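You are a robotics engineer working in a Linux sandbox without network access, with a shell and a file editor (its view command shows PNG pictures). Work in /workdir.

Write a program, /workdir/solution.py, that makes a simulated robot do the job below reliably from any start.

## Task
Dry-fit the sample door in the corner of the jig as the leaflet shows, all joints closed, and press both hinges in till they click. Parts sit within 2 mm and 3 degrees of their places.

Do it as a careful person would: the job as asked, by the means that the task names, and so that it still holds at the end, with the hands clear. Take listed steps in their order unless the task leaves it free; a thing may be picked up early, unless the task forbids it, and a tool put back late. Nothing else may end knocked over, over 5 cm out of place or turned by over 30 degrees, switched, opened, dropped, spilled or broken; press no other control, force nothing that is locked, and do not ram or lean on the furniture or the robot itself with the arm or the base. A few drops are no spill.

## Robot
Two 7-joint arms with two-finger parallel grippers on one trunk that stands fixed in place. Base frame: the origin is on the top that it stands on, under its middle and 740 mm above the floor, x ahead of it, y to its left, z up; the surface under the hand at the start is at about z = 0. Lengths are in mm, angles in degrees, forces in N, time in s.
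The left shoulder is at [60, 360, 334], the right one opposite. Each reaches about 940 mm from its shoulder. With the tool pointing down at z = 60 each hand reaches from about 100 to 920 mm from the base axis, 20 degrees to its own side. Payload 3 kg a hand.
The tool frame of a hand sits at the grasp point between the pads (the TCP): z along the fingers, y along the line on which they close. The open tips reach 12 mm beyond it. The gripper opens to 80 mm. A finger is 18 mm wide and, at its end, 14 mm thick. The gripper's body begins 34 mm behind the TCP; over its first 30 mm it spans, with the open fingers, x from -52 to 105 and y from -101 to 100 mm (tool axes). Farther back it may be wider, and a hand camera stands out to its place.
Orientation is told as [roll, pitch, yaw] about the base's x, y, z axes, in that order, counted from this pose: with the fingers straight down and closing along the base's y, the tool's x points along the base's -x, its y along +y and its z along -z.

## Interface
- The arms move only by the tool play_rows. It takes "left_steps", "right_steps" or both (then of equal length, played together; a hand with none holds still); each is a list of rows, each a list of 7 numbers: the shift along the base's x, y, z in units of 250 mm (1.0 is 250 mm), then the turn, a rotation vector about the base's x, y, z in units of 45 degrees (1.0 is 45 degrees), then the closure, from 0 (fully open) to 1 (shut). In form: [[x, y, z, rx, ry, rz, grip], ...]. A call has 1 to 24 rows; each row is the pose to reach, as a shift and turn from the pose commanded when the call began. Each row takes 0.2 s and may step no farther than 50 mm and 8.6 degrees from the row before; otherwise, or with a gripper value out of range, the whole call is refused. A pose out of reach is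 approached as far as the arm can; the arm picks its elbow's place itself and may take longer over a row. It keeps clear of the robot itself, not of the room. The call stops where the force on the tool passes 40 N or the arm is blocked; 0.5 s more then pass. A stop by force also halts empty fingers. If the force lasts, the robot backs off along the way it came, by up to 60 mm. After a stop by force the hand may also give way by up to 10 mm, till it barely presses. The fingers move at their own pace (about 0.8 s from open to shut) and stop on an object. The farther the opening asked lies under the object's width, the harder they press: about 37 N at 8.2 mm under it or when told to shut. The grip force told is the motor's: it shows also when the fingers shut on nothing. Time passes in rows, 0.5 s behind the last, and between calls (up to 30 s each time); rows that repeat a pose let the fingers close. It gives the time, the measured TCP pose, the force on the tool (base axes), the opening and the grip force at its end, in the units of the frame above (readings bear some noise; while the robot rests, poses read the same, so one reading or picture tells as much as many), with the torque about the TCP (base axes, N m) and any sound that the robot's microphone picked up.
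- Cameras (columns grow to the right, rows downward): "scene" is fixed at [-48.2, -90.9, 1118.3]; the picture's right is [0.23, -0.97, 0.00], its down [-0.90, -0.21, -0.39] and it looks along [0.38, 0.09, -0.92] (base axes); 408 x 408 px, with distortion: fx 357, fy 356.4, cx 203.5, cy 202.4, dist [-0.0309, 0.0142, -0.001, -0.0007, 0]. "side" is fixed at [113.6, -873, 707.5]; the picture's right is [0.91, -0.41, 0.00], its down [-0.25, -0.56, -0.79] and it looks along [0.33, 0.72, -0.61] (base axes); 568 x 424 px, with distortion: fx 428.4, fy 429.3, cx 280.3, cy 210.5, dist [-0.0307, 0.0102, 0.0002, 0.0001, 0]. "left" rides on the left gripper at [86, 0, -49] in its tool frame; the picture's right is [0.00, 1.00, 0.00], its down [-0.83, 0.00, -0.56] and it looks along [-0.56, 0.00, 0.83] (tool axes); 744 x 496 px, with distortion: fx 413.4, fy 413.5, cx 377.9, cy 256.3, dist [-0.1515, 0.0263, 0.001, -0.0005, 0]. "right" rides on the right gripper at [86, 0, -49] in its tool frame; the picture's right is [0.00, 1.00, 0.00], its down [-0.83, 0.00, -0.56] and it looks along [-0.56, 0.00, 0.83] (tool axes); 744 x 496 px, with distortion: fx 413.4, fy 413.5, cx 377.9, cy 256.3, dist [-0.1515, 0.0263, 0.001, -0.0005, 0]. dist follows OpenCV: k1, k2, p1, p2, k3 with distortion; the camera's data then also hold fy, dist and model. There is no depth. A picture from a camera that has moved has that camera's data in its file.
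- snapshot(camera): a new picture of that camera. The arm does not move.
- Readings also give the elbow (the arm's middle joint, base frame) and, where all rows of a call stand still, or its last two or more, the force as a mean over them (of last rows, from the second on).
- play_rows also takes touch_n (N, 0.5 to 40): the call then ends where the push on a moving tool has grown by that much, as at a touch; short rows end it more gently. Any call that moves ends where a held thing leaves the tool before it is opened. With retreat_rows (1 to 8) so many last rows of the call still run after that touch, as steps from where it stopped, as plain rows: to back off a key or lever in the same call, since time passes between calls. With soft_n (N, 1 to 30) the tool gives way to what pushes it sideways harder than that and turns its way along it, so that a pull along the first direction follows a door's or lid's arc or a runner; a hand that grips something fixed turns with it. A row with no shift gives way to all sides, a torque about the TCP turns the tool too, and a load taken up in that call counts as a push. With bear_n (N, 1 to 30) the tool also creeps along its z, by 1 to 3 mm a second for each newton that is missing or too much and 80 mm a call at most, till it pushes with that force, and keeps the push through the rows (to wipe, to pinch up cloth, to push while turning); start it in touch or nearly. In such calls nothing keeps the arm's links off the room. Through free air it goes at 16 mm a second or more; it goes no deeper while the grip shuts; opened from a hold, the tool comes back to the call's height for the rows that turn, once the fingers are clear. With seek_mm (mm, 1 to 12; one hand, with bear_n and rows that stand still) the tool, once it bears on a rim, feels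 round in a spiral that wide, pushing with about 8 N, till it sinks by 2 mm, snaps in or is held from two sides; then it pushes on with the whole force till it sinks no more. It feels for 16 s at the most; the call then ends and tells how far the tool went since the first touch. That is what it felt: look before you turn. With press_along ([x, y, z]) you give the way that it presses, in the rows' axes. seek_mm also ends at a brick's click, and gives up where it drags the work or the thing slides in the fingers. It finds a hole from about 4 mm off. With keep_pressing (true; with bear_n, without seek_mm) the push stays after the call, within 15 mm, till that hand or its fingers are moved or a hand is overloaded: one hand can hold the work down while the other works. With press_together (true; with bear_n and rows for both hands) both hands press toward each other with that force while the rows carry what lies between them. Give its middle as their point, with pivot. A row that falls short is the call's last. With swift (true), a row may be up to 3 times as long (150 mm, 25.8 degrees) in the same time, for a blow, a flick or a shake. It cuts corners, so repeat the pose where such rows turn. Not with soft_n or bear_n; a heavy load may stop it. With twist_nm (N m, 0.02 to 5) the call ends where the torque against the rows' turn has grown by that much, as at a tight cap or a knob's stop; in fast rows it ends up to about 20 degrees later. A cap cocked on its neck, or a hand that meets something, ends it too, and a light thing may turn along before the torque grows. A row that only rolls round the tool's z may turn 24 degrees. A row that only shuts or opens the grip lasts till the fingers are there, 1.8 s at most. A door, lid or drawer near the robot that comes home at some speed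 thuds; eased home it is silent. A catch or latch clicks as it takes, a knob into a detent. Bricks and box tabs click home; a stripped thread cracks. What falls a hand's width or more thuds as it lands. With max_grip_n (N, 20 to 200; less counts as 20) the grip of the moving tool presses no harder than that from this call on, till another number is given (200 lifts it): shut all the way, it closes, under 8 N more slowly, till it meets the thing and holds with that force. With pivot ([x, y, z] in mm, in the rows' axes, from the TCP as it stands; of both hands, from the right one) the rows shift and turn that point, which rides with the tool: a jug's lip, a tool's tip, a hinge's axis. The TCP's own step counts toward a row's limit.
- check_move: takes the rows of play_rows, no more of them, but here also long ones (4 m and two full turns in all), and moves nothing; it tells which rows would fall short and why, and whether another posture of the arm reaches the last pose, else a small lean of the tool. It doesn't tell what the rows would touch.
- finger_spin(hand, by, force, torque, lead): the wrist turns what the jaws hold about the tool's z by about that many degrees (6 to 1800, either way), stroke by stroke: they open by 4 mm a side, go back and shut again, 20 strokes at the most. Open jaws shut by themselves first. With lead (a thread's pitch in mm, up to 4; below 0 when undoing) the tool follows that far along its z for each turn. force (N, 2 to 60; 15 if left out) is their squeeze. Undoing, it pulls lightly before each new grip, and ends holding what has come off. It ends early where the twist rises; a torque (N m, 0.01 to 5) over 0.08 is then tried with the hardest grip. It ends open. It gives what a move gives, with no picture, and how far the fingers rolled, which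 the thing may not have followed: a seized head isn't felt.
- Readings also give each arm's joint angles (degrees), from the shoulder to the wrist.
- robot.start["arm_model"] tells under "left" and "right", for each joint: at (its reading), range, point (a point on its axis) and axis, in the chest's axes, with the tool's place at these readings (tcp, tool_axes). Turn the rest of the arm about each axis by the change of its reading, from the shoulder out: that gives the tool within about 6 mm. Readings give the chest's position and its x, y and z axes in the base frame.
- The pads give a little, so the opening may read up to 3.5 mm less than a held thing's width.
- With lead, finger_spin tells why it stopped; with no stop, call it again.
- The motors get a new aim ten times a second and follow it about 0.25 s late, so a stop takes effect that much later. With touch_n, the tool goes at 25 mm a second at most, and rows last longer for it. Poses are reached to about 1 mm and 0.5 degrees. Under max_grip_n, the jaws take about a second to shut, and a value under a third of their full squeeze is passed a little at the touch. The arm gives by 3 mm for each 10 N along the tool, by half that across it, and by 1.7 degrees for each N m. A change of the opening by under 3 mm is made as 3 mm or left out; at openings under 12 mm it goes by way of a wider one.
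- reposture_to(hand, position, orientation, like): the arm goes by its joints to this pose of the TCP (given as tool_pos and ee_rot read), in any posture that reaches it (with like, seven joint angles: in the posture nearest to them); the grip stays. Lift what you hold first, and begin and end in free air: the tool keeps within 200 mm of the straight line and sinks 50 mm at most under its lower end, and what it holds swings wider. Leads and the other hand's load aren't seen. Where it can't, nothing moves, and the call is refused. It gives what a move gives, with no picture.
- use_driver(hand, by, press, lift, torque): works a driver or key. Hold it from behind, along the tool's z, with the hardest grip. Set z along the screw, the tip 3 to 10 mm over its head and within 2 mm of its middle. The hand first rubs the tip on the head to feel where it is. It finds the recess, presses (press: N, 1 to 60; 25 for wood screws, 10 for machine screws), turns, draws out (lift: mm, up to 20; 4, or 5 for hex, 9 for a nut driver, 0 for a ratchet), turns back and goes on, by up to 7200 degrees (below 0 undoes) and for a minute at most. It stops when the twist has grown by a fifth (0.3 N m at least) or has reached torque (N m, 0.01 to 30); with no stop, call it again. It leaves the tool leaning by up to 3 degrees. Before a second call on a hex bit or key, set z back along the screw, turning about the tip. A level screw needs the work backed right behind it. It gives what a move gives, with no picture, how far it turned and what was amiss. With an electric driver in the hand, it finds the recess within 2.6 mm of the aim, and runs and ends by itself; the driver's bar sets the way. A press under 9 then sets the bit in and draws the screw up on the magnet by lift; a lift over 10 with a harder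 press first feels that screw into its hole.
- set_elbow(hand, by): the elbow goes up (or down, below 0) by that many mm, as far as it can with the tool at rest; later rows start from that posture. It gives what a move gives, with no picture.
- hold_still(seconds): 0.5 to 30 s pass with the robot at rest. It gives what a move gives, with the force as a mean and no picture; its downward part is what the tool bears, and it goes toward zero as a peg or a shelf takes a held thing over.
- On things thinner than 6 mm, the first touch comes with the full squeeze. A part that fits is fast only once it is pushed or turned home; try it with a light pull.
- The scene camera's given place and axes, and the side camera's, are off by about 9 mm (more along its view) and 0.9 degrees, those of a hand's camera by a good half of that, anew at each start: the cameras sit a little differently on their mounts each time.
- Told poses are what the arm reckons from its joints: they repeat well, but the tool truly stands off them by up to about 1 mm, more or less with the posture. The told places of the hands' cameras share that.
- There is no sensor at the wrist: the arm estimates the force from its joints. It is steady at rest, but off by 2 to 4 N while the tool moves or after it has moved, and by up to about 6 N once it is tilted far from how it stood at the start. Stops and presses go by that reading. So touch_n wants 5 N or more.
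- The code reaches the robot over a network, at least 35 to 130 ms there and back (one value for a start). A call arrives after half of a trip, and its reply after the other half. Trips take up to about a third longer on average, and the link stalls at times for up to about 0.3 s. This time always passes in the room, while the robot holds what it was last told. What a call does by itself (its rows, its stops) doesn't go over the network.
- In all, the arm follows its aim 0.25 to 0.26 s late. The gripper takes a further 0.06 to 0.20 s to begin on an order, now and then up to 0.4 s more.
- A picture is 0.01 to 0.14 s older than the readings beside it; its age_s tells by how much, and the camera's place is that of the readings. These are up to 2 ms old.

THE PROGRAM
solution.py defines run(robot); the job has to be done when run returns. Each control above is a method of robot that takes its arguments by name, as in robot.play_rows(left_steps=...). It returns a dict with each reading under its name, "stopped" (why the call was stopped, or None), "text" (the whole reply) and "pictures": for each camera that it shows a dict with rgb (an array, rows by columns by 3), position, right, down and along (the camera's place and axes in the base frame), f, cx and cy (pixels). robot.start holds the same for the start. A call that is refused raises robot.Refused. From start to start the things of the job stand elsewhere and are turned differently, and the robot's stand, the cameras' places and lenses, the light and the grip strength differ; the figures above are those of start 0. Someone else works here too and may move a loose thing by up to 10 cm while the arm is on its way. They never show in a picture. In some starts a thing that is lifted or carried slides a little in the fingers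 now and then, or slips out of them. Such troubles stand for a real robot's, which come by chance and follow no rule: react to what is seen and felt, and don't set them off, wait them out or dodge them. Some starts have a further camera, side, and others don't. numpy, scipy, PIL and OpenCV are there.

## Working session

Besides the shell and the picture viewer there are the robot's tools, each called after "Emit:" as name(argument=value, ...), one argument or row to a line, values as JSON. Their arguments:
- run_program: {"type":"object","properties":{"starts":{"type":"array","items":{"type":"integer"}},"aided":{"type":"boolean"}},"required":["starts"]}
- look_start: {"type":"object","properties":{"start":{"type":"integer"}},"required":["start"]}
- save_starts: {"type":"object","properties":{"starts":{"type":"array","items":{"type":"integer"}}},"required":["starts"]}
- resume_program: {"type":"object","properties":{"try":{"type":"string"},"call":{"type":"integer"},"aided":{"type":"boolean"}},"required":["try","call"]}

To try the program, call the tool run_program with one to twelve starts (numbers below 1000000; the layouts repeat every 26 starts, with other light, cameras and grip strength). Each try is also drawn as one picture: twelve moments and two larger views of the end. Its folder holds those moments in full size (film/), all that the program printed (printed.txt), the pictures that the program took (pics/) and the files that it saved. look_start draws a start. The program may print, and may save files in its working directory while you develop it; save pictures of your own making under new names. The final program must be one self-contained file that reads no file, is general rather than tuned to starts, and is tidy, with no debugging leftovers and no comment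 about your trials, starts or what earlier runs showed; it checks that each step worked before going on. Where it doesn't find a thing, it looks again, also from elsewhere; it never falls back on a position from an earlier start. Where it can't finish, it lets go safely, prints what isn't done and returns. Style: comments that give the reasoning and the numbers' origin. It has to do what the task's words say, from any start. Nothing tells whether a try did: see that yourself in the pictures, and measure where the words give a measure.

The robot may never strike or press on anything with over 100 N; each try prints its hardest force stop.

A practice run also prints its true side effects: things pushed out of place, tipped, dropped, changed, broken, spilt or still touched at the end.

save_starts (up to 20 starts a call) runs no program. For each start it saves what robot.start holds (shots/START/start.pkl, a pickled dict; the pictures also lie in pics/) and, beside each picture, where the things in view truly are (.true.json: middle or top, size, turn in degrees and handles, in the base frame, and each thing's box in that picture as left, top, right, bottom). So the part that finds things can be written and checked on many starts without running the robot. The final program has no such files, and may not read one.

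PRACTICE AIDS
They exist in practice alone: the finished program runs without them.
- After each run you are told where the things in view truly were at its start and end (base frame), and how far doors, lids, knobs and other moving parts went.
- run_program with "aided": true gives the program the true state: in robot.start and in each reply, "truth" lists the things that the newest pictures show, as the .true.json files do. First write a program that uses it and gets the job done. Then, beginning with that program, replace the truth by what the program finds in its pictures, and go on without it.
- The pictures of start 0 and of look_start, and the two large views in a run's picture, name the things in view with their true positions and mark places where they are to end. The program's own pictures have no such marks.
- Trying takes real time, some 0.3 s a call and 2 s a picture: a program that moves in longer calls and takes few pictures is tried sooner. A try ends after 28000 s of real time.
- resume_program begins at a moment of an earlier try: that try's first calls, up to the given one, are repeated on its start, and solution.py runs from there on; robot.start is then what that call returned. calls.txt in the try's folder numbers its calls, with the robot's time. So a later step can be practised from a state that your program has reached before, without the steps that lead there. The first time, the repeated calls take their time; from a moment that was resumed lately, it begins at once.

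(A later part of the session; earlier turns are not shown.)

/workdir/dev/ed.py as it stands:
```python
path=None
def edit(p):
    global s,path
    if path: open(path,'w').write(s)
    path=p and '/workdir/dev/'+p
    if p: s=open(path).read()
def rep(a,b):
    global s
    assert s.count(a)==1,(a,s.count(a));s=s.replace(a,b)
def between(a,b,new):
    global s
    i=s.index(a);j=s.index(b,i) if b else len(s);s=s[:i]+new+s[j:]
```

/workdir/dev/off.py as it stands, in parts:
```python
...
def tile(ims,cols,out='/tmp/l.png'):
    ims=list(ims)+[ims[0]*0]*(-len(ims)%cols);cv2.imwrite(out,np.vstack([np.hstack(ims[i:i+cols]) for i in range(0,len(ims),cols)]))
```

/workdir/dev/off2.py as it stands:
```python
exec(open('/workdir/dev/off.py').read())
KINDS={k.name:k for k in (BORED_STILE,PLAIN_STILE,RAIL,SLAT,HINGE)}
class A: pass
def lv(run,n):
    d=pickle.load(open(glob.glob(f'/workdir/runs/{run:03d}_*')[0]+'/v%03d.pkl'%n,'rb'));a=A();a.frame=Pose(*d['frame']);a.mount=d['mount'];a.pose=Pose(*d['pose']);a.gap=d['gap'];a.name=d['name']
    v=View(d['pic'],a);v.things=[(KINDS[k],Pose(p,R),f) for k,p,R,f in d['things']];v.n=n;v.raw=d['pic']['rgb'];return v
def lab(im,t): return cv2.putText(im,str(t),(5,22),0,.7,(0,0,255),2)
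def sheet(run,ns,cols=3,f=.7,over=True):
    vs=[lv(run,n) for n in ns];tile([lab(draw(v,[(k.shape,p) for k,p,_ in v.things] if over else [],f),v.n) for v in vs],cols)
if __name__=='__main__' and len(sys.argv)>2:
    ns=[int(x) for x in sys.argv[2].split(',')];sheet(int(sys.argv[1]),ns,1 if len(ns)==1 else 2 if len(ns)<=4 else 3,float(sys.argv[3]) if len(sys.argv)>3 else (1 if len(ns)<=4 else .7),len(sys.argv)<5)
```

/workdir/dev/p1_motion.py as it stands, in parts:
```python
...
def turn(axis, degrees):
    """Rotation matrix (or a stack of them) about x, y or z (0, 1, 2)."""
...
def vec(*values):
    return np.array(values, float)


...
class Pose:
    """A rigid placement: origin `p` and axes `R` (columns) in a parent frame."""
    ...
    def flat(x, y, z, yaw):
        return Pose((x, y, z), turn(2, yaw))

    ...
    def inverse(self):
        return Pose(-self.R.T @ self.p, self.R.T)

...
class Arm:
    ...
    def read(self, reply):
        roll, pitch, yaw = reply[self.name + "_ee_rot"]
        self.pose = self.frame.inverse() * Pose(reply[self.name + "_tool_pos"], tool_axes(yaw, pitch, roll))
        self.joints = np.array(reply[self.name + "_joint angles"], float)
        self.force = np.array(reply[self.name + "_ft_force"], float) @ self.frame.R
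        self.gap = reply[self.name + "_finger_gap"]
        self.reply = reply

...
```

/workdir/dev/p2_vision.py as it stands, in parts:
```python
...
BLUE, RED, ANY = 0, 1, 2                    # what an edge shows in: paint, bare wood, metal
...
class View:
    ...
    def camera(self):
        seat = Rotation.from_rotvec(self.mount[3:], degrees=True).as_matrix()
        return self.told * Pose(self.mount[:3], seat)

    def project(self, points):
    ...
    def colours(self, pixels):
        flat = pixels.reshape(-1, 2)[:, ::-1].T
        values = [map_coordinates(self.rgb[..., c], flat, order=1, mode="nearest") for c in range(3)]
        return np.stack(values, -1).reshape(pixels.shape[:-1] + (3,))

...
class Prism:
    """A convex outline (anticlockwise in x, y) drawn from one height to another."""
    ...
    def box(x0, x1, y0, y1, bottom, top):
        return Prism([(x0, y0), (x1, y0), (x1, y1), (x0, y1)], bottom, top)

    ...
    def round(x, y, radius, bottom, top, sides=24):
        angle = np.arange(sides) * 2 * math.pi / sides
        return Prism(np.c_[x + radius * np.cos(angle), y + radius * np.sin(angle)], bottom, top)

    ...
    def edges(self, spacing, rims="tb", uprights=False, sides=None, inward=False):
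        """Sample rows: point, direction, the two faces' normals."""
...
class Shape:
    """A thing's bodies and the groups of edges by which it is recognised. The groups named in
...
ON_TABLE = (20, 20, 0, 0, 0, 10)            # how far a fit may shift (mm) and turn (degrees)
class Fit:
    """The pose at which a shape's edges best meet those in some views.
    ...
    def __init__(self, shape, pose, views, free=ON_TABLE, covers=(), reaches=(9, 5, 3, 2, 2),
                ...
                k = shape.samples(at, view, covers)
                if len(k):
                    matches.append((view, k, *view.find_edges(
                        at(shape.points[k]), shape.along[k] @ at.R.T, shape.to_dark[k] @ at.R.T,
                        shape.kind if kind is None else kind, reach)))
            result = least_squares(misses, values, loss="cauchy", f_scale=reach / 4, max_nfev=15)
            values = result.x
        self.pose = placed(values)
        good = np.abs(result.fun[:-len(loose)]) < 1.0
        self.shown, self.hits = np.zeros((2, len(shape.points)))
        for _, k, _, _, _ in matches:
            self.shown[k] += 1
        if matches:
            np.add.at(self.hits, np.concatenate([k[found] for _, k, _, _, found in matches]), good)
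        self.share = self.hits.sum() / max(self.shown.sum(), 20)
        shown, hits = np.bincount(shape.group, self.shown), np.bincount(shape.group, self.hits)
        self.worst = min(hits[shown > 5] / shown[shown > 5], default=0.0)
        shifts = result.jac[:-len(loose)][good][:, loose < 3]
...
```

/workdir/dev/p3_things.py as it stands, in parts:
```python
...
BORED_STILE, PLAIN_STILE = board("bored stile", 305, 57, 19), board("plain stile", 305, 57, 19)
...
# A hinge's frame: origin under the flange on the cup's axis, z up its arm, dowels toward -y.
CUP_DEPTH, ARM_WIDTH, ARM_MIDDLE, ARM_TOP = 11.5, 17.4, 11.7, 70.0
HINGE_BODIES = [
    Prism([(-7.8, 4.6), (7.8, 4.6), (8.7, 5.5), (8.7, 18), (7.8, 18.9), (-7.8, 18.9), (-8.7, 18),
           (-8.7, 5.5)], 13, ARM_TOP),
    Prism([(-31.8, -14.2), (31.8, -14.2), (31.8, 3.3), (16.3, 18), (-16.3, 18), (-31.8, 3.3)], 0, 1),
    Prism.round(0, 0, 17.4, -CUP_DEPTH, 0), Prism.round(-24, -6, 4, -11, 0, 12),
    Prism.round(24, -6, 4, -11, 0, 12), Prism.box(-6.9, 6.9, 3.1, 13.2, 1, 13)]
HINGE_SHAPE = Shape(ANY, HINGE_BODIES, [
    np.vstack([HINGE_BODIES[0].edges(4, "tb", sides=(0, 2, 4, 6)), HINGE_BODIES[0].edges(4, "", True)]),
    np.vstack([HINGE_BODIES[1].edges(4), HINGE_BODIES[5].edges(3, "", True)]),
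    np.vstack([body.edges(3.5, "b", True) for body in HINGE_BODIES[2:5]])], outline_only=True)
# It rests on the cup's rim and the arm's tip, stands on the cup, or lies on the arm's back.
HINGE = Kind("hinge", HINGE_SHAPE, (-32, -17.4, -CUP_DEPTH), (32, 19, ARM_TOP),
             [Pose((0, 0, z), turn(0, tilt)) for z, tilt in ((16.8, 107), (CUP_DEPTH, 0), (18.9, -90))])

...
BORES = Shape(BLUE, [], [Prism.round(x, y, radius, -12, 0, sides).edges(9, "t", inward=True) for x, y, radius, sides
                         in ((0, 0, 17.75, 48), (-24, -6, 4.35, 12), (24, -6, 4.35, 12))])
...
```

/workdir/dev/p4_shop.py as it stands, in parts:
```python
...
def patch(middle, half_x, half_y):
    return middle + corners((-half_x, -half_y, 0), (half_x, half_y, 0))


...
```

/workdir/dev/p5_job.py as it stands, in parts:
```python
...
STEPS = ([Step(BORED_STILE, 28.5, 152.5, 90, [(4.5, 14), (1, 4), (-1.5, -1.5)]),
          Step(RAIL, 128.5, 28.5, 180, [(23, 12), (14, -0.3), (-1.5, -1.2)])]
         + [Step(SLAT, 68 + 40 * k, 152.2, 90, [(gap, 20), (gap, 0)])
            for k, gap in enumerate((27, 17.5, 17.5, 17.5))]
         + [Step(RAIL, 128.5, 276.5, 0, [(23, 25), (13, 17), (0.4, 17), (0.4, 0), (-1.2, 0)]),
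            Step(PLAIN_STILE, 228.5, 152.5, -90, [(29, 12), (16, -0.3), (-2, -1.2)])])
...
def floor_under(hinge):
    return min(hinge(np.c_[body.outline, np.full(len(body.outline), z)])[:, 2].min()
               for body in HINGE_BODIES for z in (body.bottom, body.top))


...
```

View /tmp/l.png

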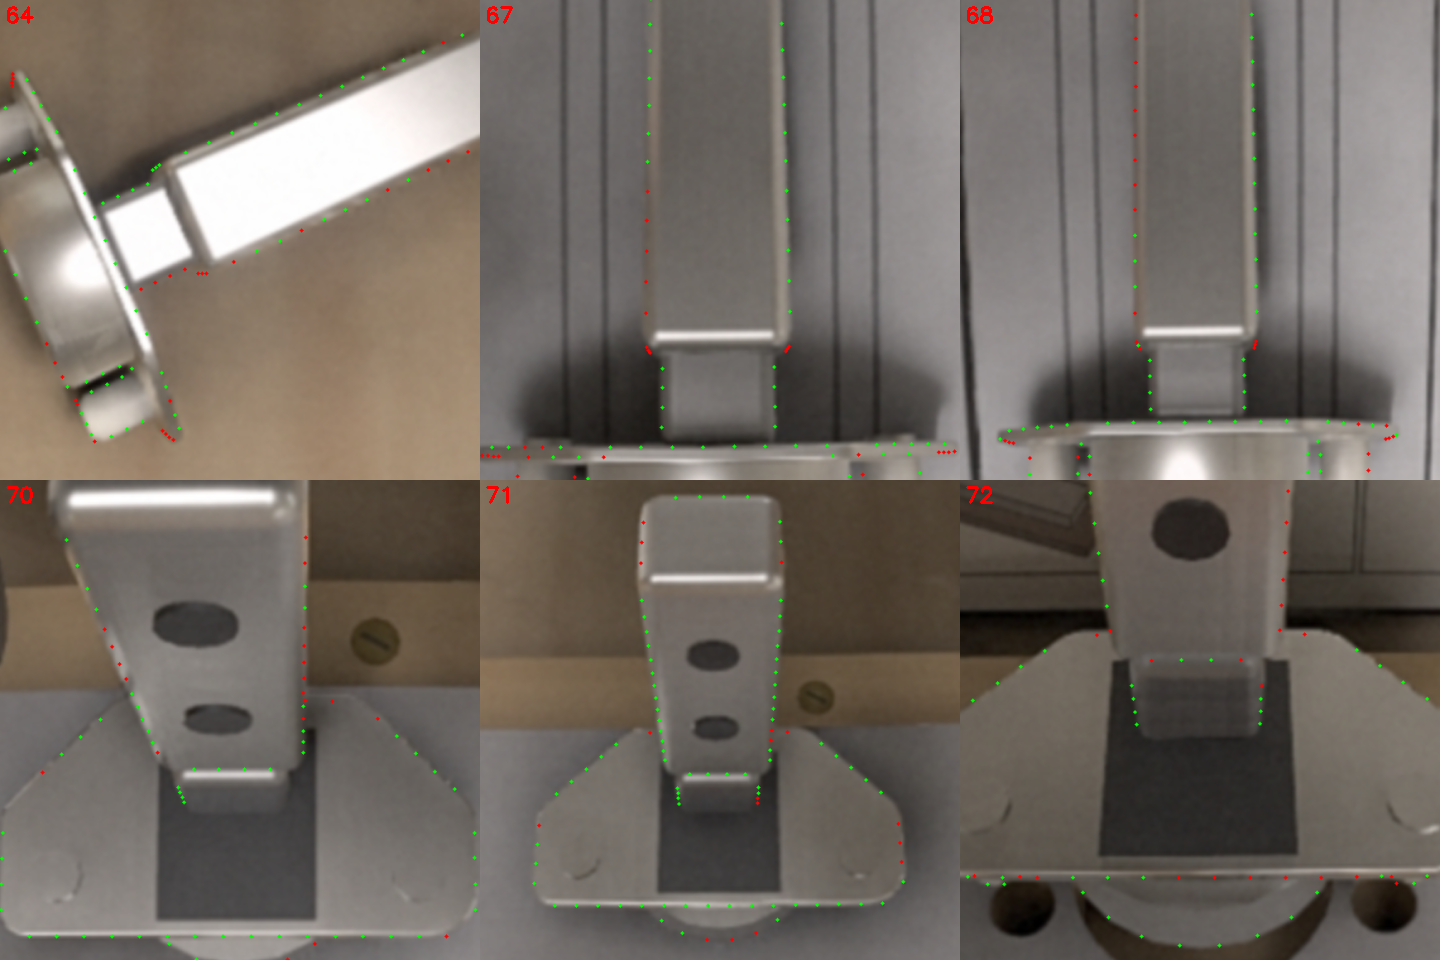

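```bash
cd /workdir; cat > /tmp/a.py <<'EOF'
exec(open('/workdir/dev/off2.py').read())
ims=[]
for run,n,p in ((11,70,Pose.flat(150.8,25.1,42.5,179.7)),(11,71,Pose.flat(150.96,24.64,42.5,179.6)),(12,2,Pose.flat(22.5,62.5,31,90)),(12,1,Pose.flat(22.5,62.5,31,90))):
    v=lv(run,n)
    f=Fit(HINGE_SHAPE,p,[v]);p=f.pose;print(n,p.p,round(p.yaw,1),round(f.share,2))
    g=np.arange(-36,36,.2)
    X,Y=np.meshgrid(g,np.arange(22,-22,-.2))
    a=v.colours(v.project(p(np.dstack([X,Y,X*0+1]))))
    X2,Z=np.meshgrid(g,np.arange(74,0,-.2))
    b=v.colours(v.project(p(np.dstack([X2,X2*0+4.6,Z]))))
    row=a[(np.abs(Y[:,0]+6)<3)].mean((0,2));d=np.gradient(row);m=np.abs(g)<15;print('  x',g[m][d[m].argmin()],g[m][d[m].argmax()])
    col=a[:,np.abs(g)<5].mean((1,2));d=np.gradient(col);m=(Y[:,0]<-8)&(Y[:,0]>-13.3);print('  y',Y[m,0][d[m].argmax()])
    gb=b.mean(2)
    for z0,z1 in ((18,36),(36,58)):
        m=(np.abs(X2)<6)&(Z>z0)&(Z<z1);t=(gb[m].min()+np.median(gb[m]))/2;k=m&(gb<t)
        print('  spot',X2[k].mean().round(2),Z[k].mean().round(2),'r',np.sqrt(k.sum()*.04/np.pi).round(2))
    im=np.clip(np.vstack([b,a])*1.5,0,255).astype(np.uint8)[...,::-1].copy()
    ims.append(im)
tile(ims,4)
EOF
python3 /tmp/a.py
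```

```text
70 [150.81  25.12  42.5 ] 179.7 0.71
  x -10.799999999999642 10.600000000000662
  y -12.199999999999875
  spot -0.4 30.41 r 3.95
  spot -0.48 53.48 r 4.07
71 [150.96  24.64  42.5 ] 179.6 0.8
  x -10.599999999999639 10.600000000000662
  y -12.199999999999875
  spot 0.01 30.97 r 3.84
  spot -0.02 53.64 r 3.89
2 [21.37 61.8  31.  ] 89.8 0.61
  x -10.399999999999636 10.800000000000665
  y -12.399999999999878
  spot 0.06 30.82 r 3.92
  spot 0.04 53.59 r 3.9
1 [20.43 61.56 31.  ] 91.2 0.57
  x -10.599999999999639 10.800000000000665
  y -12.799999999999876
  spot 0.25 31.97 r 3.73
  spot 0.22 54.86 r 3.6
```

View /tmp/l.png

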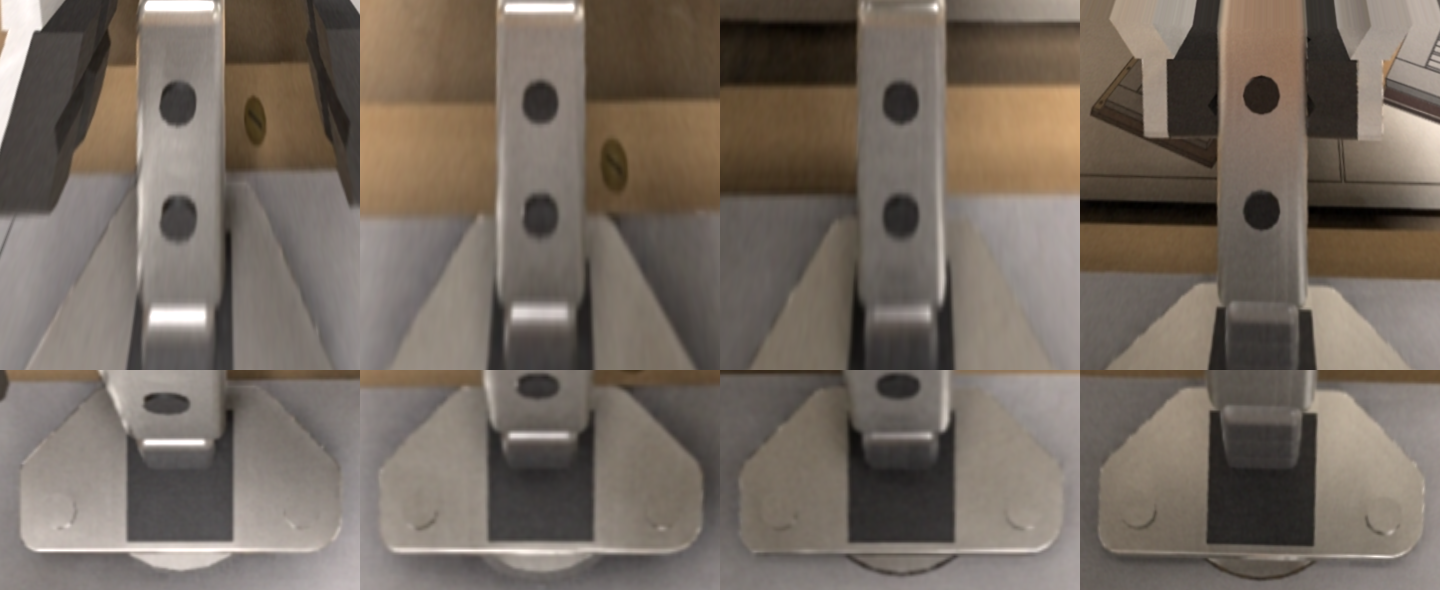

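```bash
cd /workdir; cat > /tmp/e.py <<'EOF'
exec(open('/workdir/dev/ed.py').read())
edit('p3_things.py')
between('HINGE_SHAPE = Shape(','# It rests on', '''

def marking(patch, face):
    """The rim of a flat patch that lies on the x, y plane of the frame `face`."""
    rows = patch.edges(2.5, "t")
    return np.c_[face(rows[:, :3]), rows[:, 3:6] @ face.R.T, rows[:, 9:] @ face.R.T, 0 * rows[:, :3]]


# Besides its outline, a hinge shows a dark pocket in its flange and two dark spots on its arm.
HINGE_SHAPE = Shape(ANY, HINGE_BODIES, [
    np.vstack([HINGE_BODIES[0].edges(4, "tb", sides=(0, 2, 4, 6)), HINGE_BODIES[0].edges(4, "", True)]),
    np.vstack([HINGE_BODIES[1].edges(4), HINGE_BODIES[5].edges(3, "", True)]),
    np.vstack([body.edges(3.5, "b", True) for body in HINGE_BODIES[2:5]]),
    np.vstack([marking(Prism.box(-10.65, 10.65, -12.2, 13.8, 0, 0), Pose.flat(0, 0, 1, 0))]
              + [marking(Prism.round(0, z, 3.8, 0, 0, 10), Pose((0, 4.6, 0), turn(0, 90))) for z in (30.9, 53.6)])],
    outline_only=True)
''')
edit('p2_vision.py')
rep('''        good = np.abs(result.fun[:-len(loose)]) < 1.0
''','''        # A sample lies on an edge if it is within a pixel of it, or at close range within 0.4 mm.
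        near = [np.full(found.sum(), max(1, 0.4 * view.focal[0] / np.linalg.norm(view.camera.p - pose.p)))
                for view, _, _, _, found in matches]
        good = np.abs(result.fun[:-len(loose)]) < np.concatenate(near + [[]])
''')
edit(None)
EOF
python3 /tmp/e.py; cat > /tmp/a.py <<'EOF'
exec(open('/workdir/dev/off2.py').read())
def P(p): return '%s y%.1f t%.1f'%(p.p.round(2),p.yaw,math.degrees(math.acos(min(1,p.R[2,2]))))
seat=Pose.flat(22.5,62.5,31,90);vs=[]
for n in (1,2):
    v=lv(12,n);covers=[(p,k.body) for k,p,f in v.things if f and k is not BORED_STILE]
    f=Fit(BORED_STILE.shape,STEPS[0].place,[v],covers=covers+[(seat,b) for b in HINGE_BODIES]);print('stile',P(f.pose),f.share,f.slack)
    v.told=STEPS[0].place*f.pose.inverse()*v.told;vs.append(v)
    for free in (ON_TABLE,(5,5,5,3,3,3)):
        f=Fit(HINGE_SHAPE,seat,[v],free);print('  hinge',P(f.pose),round(f.share,2),round(f.worst,2),round(f.slack,2),np.bincount(HINGE_SHAPE.group,f.hits),np.bincount(HINGE_SHAPE.group,f.shown))
f=Fit(HINGE_SHAPE,seat,vs,(5,5,5,0,0,3));print('both',P(f.pose),f.share)
v=lv(11,72);covers=[(p,k.body) for k,p,f in v.things if f and k is not BORED_STILE]
h=Fit(HINGE_SHAPE,Pose.flat(23.5,62.2,58.8,90),[v],(5,1,5,.5,3,.5),axes=v.arm.pose.R,reaches=(16,10,6,4,3));print('inhand',P(h.pose),h.share,h.slack,P(h.pose.inverse()*v.arm.pose))
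f=Fit(BORED_STILE.shape,STEPS[0].place,[v],covers=covers+[(h.pose,b) for b in HINGE_BODIES]);print('stile',P(f.pose),f.share,f.slack)
f=Fit(BORES,seat,[v],(3,3,0,0,0,1),[(h.pose,b) for b in HINGE_BODIES]);print('bores',P(f.pose),f.share,f.slack)
v=lv(12,1)
h=Fit(HINGE_SHAPE,seat,[v],(5,1,5,.5,3,.5),axes=v.arm.pose.R,reaches=(16,10,6,4,3));print('inhand',P(h.pose),h.share,h.slack,P(h.pose.inverse()*v.arm.pose),P(v.arm.pose))
for n,p in ((70,Pose.flat(150.8,25.1,42.5,179.7)),(71,Pose.flat(150.96,24.64,42.5,179.6))):
    v=lv(11,n)
    for free in (ON_TABLE,(5,5,5,3,3,3)):
        f=Fit(HINGE_SHAPE,p,[v],free);print(n,'hinge',P(f.pose),round(f.share,2),round(f.worst,2),round(f.slack,2))
EOF
python3 /tmp/a.py
```

```text
stile [ 28.06 151.65  31.  ] y90.0 t0.0 1.0 0.18641275248005507
  hinge [21.3  62.69 31.  ] y90.1 t0.0 0.61 0.25 0.18 [ 7. 33.  4. 33.] [16. 44. 16. 51.]
  hinge [22.39 62.69 32.82] y89.9 t1.4 0.81 0.25 0.63 [11. 36.  4. 50.] [14. 44. 16. 51.]
stile [ 28.17 151.78  31.  ] y90.0 t0.0 0.9916666666666667 0.2536321511317921
  hinge [21.77 62.66 31.  ] y89.9 t0.0 0.72 0.0 0.22 [24. 30.  0. 47.] [42. 44.  6. 49.]
  hinge [22.4  62.72 33.21] y89.8 t0.7 0.81 0.0 0.99 [35. 33.  0. 46.] [42. 44.  6. 49.]
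both [22.5  62.72 33.16] y90.0 t0.0 0.7593984962406015
inhand [23.55 62.22 58.97] y89.9 t1.2 0.872 0.49503735135852206 [ 0.63 11.63 55.37] y-90.1 t178.8
stile [ 28.24 151.84  31.  ] y90.0 t0.0 1.0 0.20913069340389598
bores [22.43 62.03 31.  ] y90.0 t0.0 1.0 0.22166523106663932
inhand [22.   61.85 32.9 ] y90.0 t1.3 0.816 0.5223912869288501 [ 0.42 11.44 55.08] y-89.9 t177.9 [ 9.31 62.1  87.7 ] y0.0 t179.1
70 hinge [150.89  25.16  42.5 ] y179.7 t0.0 0.76 0.33 0.18
70 hinge [150.86  25.17  42.96] y179.7 t1.2 0.83 0.33 0.75
71 hinge [150.91  24.7   42.5 ] y179.6 t0.0 0.82 0.5 0.18
71 hinge [150.87  25.25  44.3 ] y179.5 t0.6 0.88 0.5 0.88
```

```bash
cd /workdir; cat > /tmp/e.py <<'EOF'
exec(open('/workdir/dev/ed.py').read())
edit('p3_things.py')
between("CUP_DEPTH, ARM_WIDTH","\n\ndef marking",'''CUP_DEPTH, ARM_WIDTH, ARM_MIDDLE, ARM_TOP = 11.5, 17.4, 11.7, 71.7
HINGE_BODIES = [
    Prism([(-7.8, 4.6), (7.8, 4.6), (8.7, 5.5), (8.7, 18), (7.8, 18.9), (-7.8, 18.9), (-8.7, 18),
           (-8.7, 5.5)], 14.7, ARM_TOP),
    Prism([(-31.8, -14.2), (31.8, -14.2), (31.8, 3.3), (16.3, 18), (-16.3, 18), (-31.8, 3.3)], 1.5, 2.7),
    Prism.round(0, 0, 17.4, -9.8, 1.7), Prism.round(-24, -6, 4, -9.3, 1.7, 12),
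    Prism.round(24, -6, 4, -9.3, 1.7, 12), Prism.box(-6.9, 6.9, 3.1, 13.2, 2.7, 14.7),
    Prism.round(0, 0, 14, -CUP_DEPTH, -9.8, 8)]     # arm, flange, cup, dowels, link, the cup's taper
''')
rep("Pose.flat(0, 0, 1, 0))]","Pose.flat(0, 0, 2.7, 0))]")
rep("(30.9, 53.6)","(32.6, 55.3)")
rep("((16.8, 107),","((17.5, 107.5),")
edit(None)
EOF
python3 /tmp/e.py; cat > /tmp/a.py <<'EOF'
exec(open('/workdir/dev/off2.py').read())
def P(p): return '%s y%.1f t%.1f'%(p.p.round(2),p.yaw,math.degrees(math.atan2(p.R[2,1],p.R[2,2])))
seat=Pose.flat(22.5,62.5,31,90);vs=[]
for n in (1,2):
    v=lv(12,n);covers=[(p,k.body) for k,p,f in v.things if f and k is not BORED_STILE]
    f=Fit(BORED_STILE.shape,STEPS[0].place,[v],covers=covers+[(seat,b) for b in HINGE_BODIES])
    v.told=STEPS[0].place*f.pose.inverse()*v.told;vs.append(v)
base=HINGE_SHAPE.points.copy();sp=(HINGE_SHAPE.group==3)&(base[:,2]>20)
for dy,dz in ((0,0),(0,.6),(0,1.2),(0,-.6),(-.6,0),(-1,0),(-.5,.5)):
    HINGE_SHAPE.points=base+sp[:,None]*vec(0,dy,dz);print(dy,dz)
    for v,p in ((vs[0],seat),(vs[1],seat),(lv(11,71),Pose.flat(150.96,24.64,42.5,179.6)),(lv(11,70),Pose.flat(150.96,24.64,42.5,179.6))):
        g=Fit(HINGE_SHAPE,p,[v]);f=Fit(HINGE_SHAPE,p,[v],(5,5,5,3,3,3));print('  ',P(g.pose),round(g.share,2),'|',P(f.pose),round(f.share,2),round(f.worst,2))
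HINGE_SHAPE.points=base
for n in (64,65,67,68):
    v=lv(11,n);hs=[p for k,p,f in v.things if k is HINGE];p=min(hs,key=lambda p:np.linalg.norm(p.p-v.camera.p))
    p=Pose(p((0,0,-1.7))+(0,0,.2),p.R@turn(0,.5))
    g=Fit(HINGE_SHAPE,p,[v]);f=Fit(HINGE_SHAPE,g.pose,[v],(5,5,5,3,3,3));print(n,P(g.pose),round(g.share,2),round(g.worst,2),'|',P(f.pose),round(f.share,2),floor_under(g.pose))
EOF
python3 /tmp/a.py
```

```text
0 0
   [22.1  62.66 31.  ] y90.0 t0.0 0.79 | [22.29 62.68 31.02] y89.9 t-1.3 0.79 0.25
   [22.46 62.68 31.  ] y89.8 t0.0 0.78 | [22.53 62.71 31.6 ] y89.8 t0.6 0.8 0.0
   [150.9  25.3  42.5] y179.7 t0.0 0.86 | [150.87  25.19  42.58] y179.5 t0.6 0.88 0.5
   [150.74  25.51  42.5 ] y179.4 t0.0 0.79 | [150.86  25.16  41.26] y179.7 t1.1 0.83 0.33
0 0.6
   [22.45 62.63 31.  ] y89.5 t0.0 0.75 | [22.59 62.69 31.08] y89.2 t-0.5 0.78 0.25
   [22.53 62.68 31.  ] y89.7 t0.0 0.74 | [22.59 62.72 31.71] y89.9 t0.7 0.77 0.0
   [150.89  25.36  42.5 ] y179.7 t0.0 0.84 | [150.87  25.19  42.59] y179.5 t0.7 0.87 0.5
   [150.71  25.56  42.5 ] y179.5 t0.0 0.77 | [150.86  25.16  41.27] y179.7 t1.1 0.82 0.33
0 1.2
   [22.53 62.67 31.  ] y89.2 t0.0 0.76 | [22.18 62.65 30.54] y89.5 t0.3 0.78 0.12
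   [22.56 62.68 31.  ] y89.5 t0.0 0.7 | [22.52 62.72 31.59] y89.9 t1.0 0.74 0.0
   [150.89  25.34  42.5 ] y179.7 t0.0 0.8 | [150.87  25.2   42.66] y179.5 t0.9 0.87 0.5
   [150.71  25.53  42.5 ] y179.5 t0.0 0.72 | [150.87  25.14  41.28] y179.7 t1.3 0.84 0.33
0 -0.6
   [22.49 62.69 31.  ] y89.3 t0.0 0.63 | [22.64 62.74 31.48] y89.9 t-2.3 0.7 0.0
   [22.44 62.68 31.  ] y89.9 t0.0 0.78 | [22.44 62.71 31.37] y89.8 t0.4 0.78 0.0
   [150.9   25.28  42.5 ] y179.7 t0.0 0.87 | [150.87  25.14  42.4 ] y179.5 t0.4 0.87 0.5
   [150.74  25.45  42.5 ] y179.6 t0.0 0.79 | [150.86  25.13  41.25] y179.7 t1.1 0.83 0.33
-0.6 0
   [22.49 62.69 31.  ] y89.3 t0.0 0.65 | [22.49 62.73 31.29] y89.9 t-2.0 0.72 0.25
   [22.34 62.69 31.  ] y89.8 t0.0 0.77 | [22.26 62.72 31.06] y89.8 t0.2 0.77 0.0
   [150.9   25.22  42.5 ] y179.6 t0.0 0.85 | [150.87  25.17  42.44] y179.5 t0.1 0.86 0.5
   [150.71  25.53  42.5 ] y179.7 t0.0 0.79 | [150.86  25.25  41.44] y179.8 t0.3 0.84 0.33
-1 0
   [22.49 62.66 31.  ] y89.3 t0.0 0.65 | [22.58 62.74 31.4 ] y90.0 t-2.3 0.69 0.06
   [22.21 62.7  31.  ] y89.9 t0.0 0.78 | [22.6  62.72 31.93] y89.8 t-0.4 0.76 0.0
   [150.9   25.22  42.5 ] y179.6 t0.0 0.84 | [150.85  25.39  42.97] y179.5 t-0.5 0.85 0.5
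   [150.76  25.43  42.5 ] y179.6 t0.0 0.84 | [150.84  25.28  41.41] y179.5 t-0.4 0.82 0.17
-0.5 0.5
   [22.1  62.66 31.  ] y90.0 t0.0 0.81 | [22.23 62.68 30.95] y89.9 t-1.2 0.78 0.25
   [22.42 62.68 31.  ] y89.9 t0.0 0.79 | [22.45 62.72 31.43] y89.8 t0.5 0.78 0.0
   [150.9   25.28  42.5 ] y179.7 t0.0 0.87 | [150.87  25.16  42.46] y179.5 t0.5 0.87 0.5
   [150.77  25.45  42.5 ] y179.6 t0.0 0.79 | [150.86  25.19  41.37] y179.8 t0.8 0.83 0.33
64 [-150.66  431.62   17.5 ] y113.3 t107.5 0.74 0.71 | [-150.65  431.62   17.52] y113.3 t107.4 0.75 0.3235240470141143
65 [-149.75  432.13   17.5 ] y113.2 t107.5 0.91 0.82 | [-149.78  432.01   17.99] y113.2 t107.5 0.88 0.3235240470141143
67 [127.87 209.16  41.94] y-0.2 t107.5 0.68 0.57 | [127.85 209.13  42.7 ] y-0.2 t108.1 0.66 24.76322680077094
68 [127.68 209.05  41.94] y-0.2 t107.5 0.73 0.6 | [127.65 209.01  42.08] y-0.1 t107.6 0.72 24.76322680077094
```

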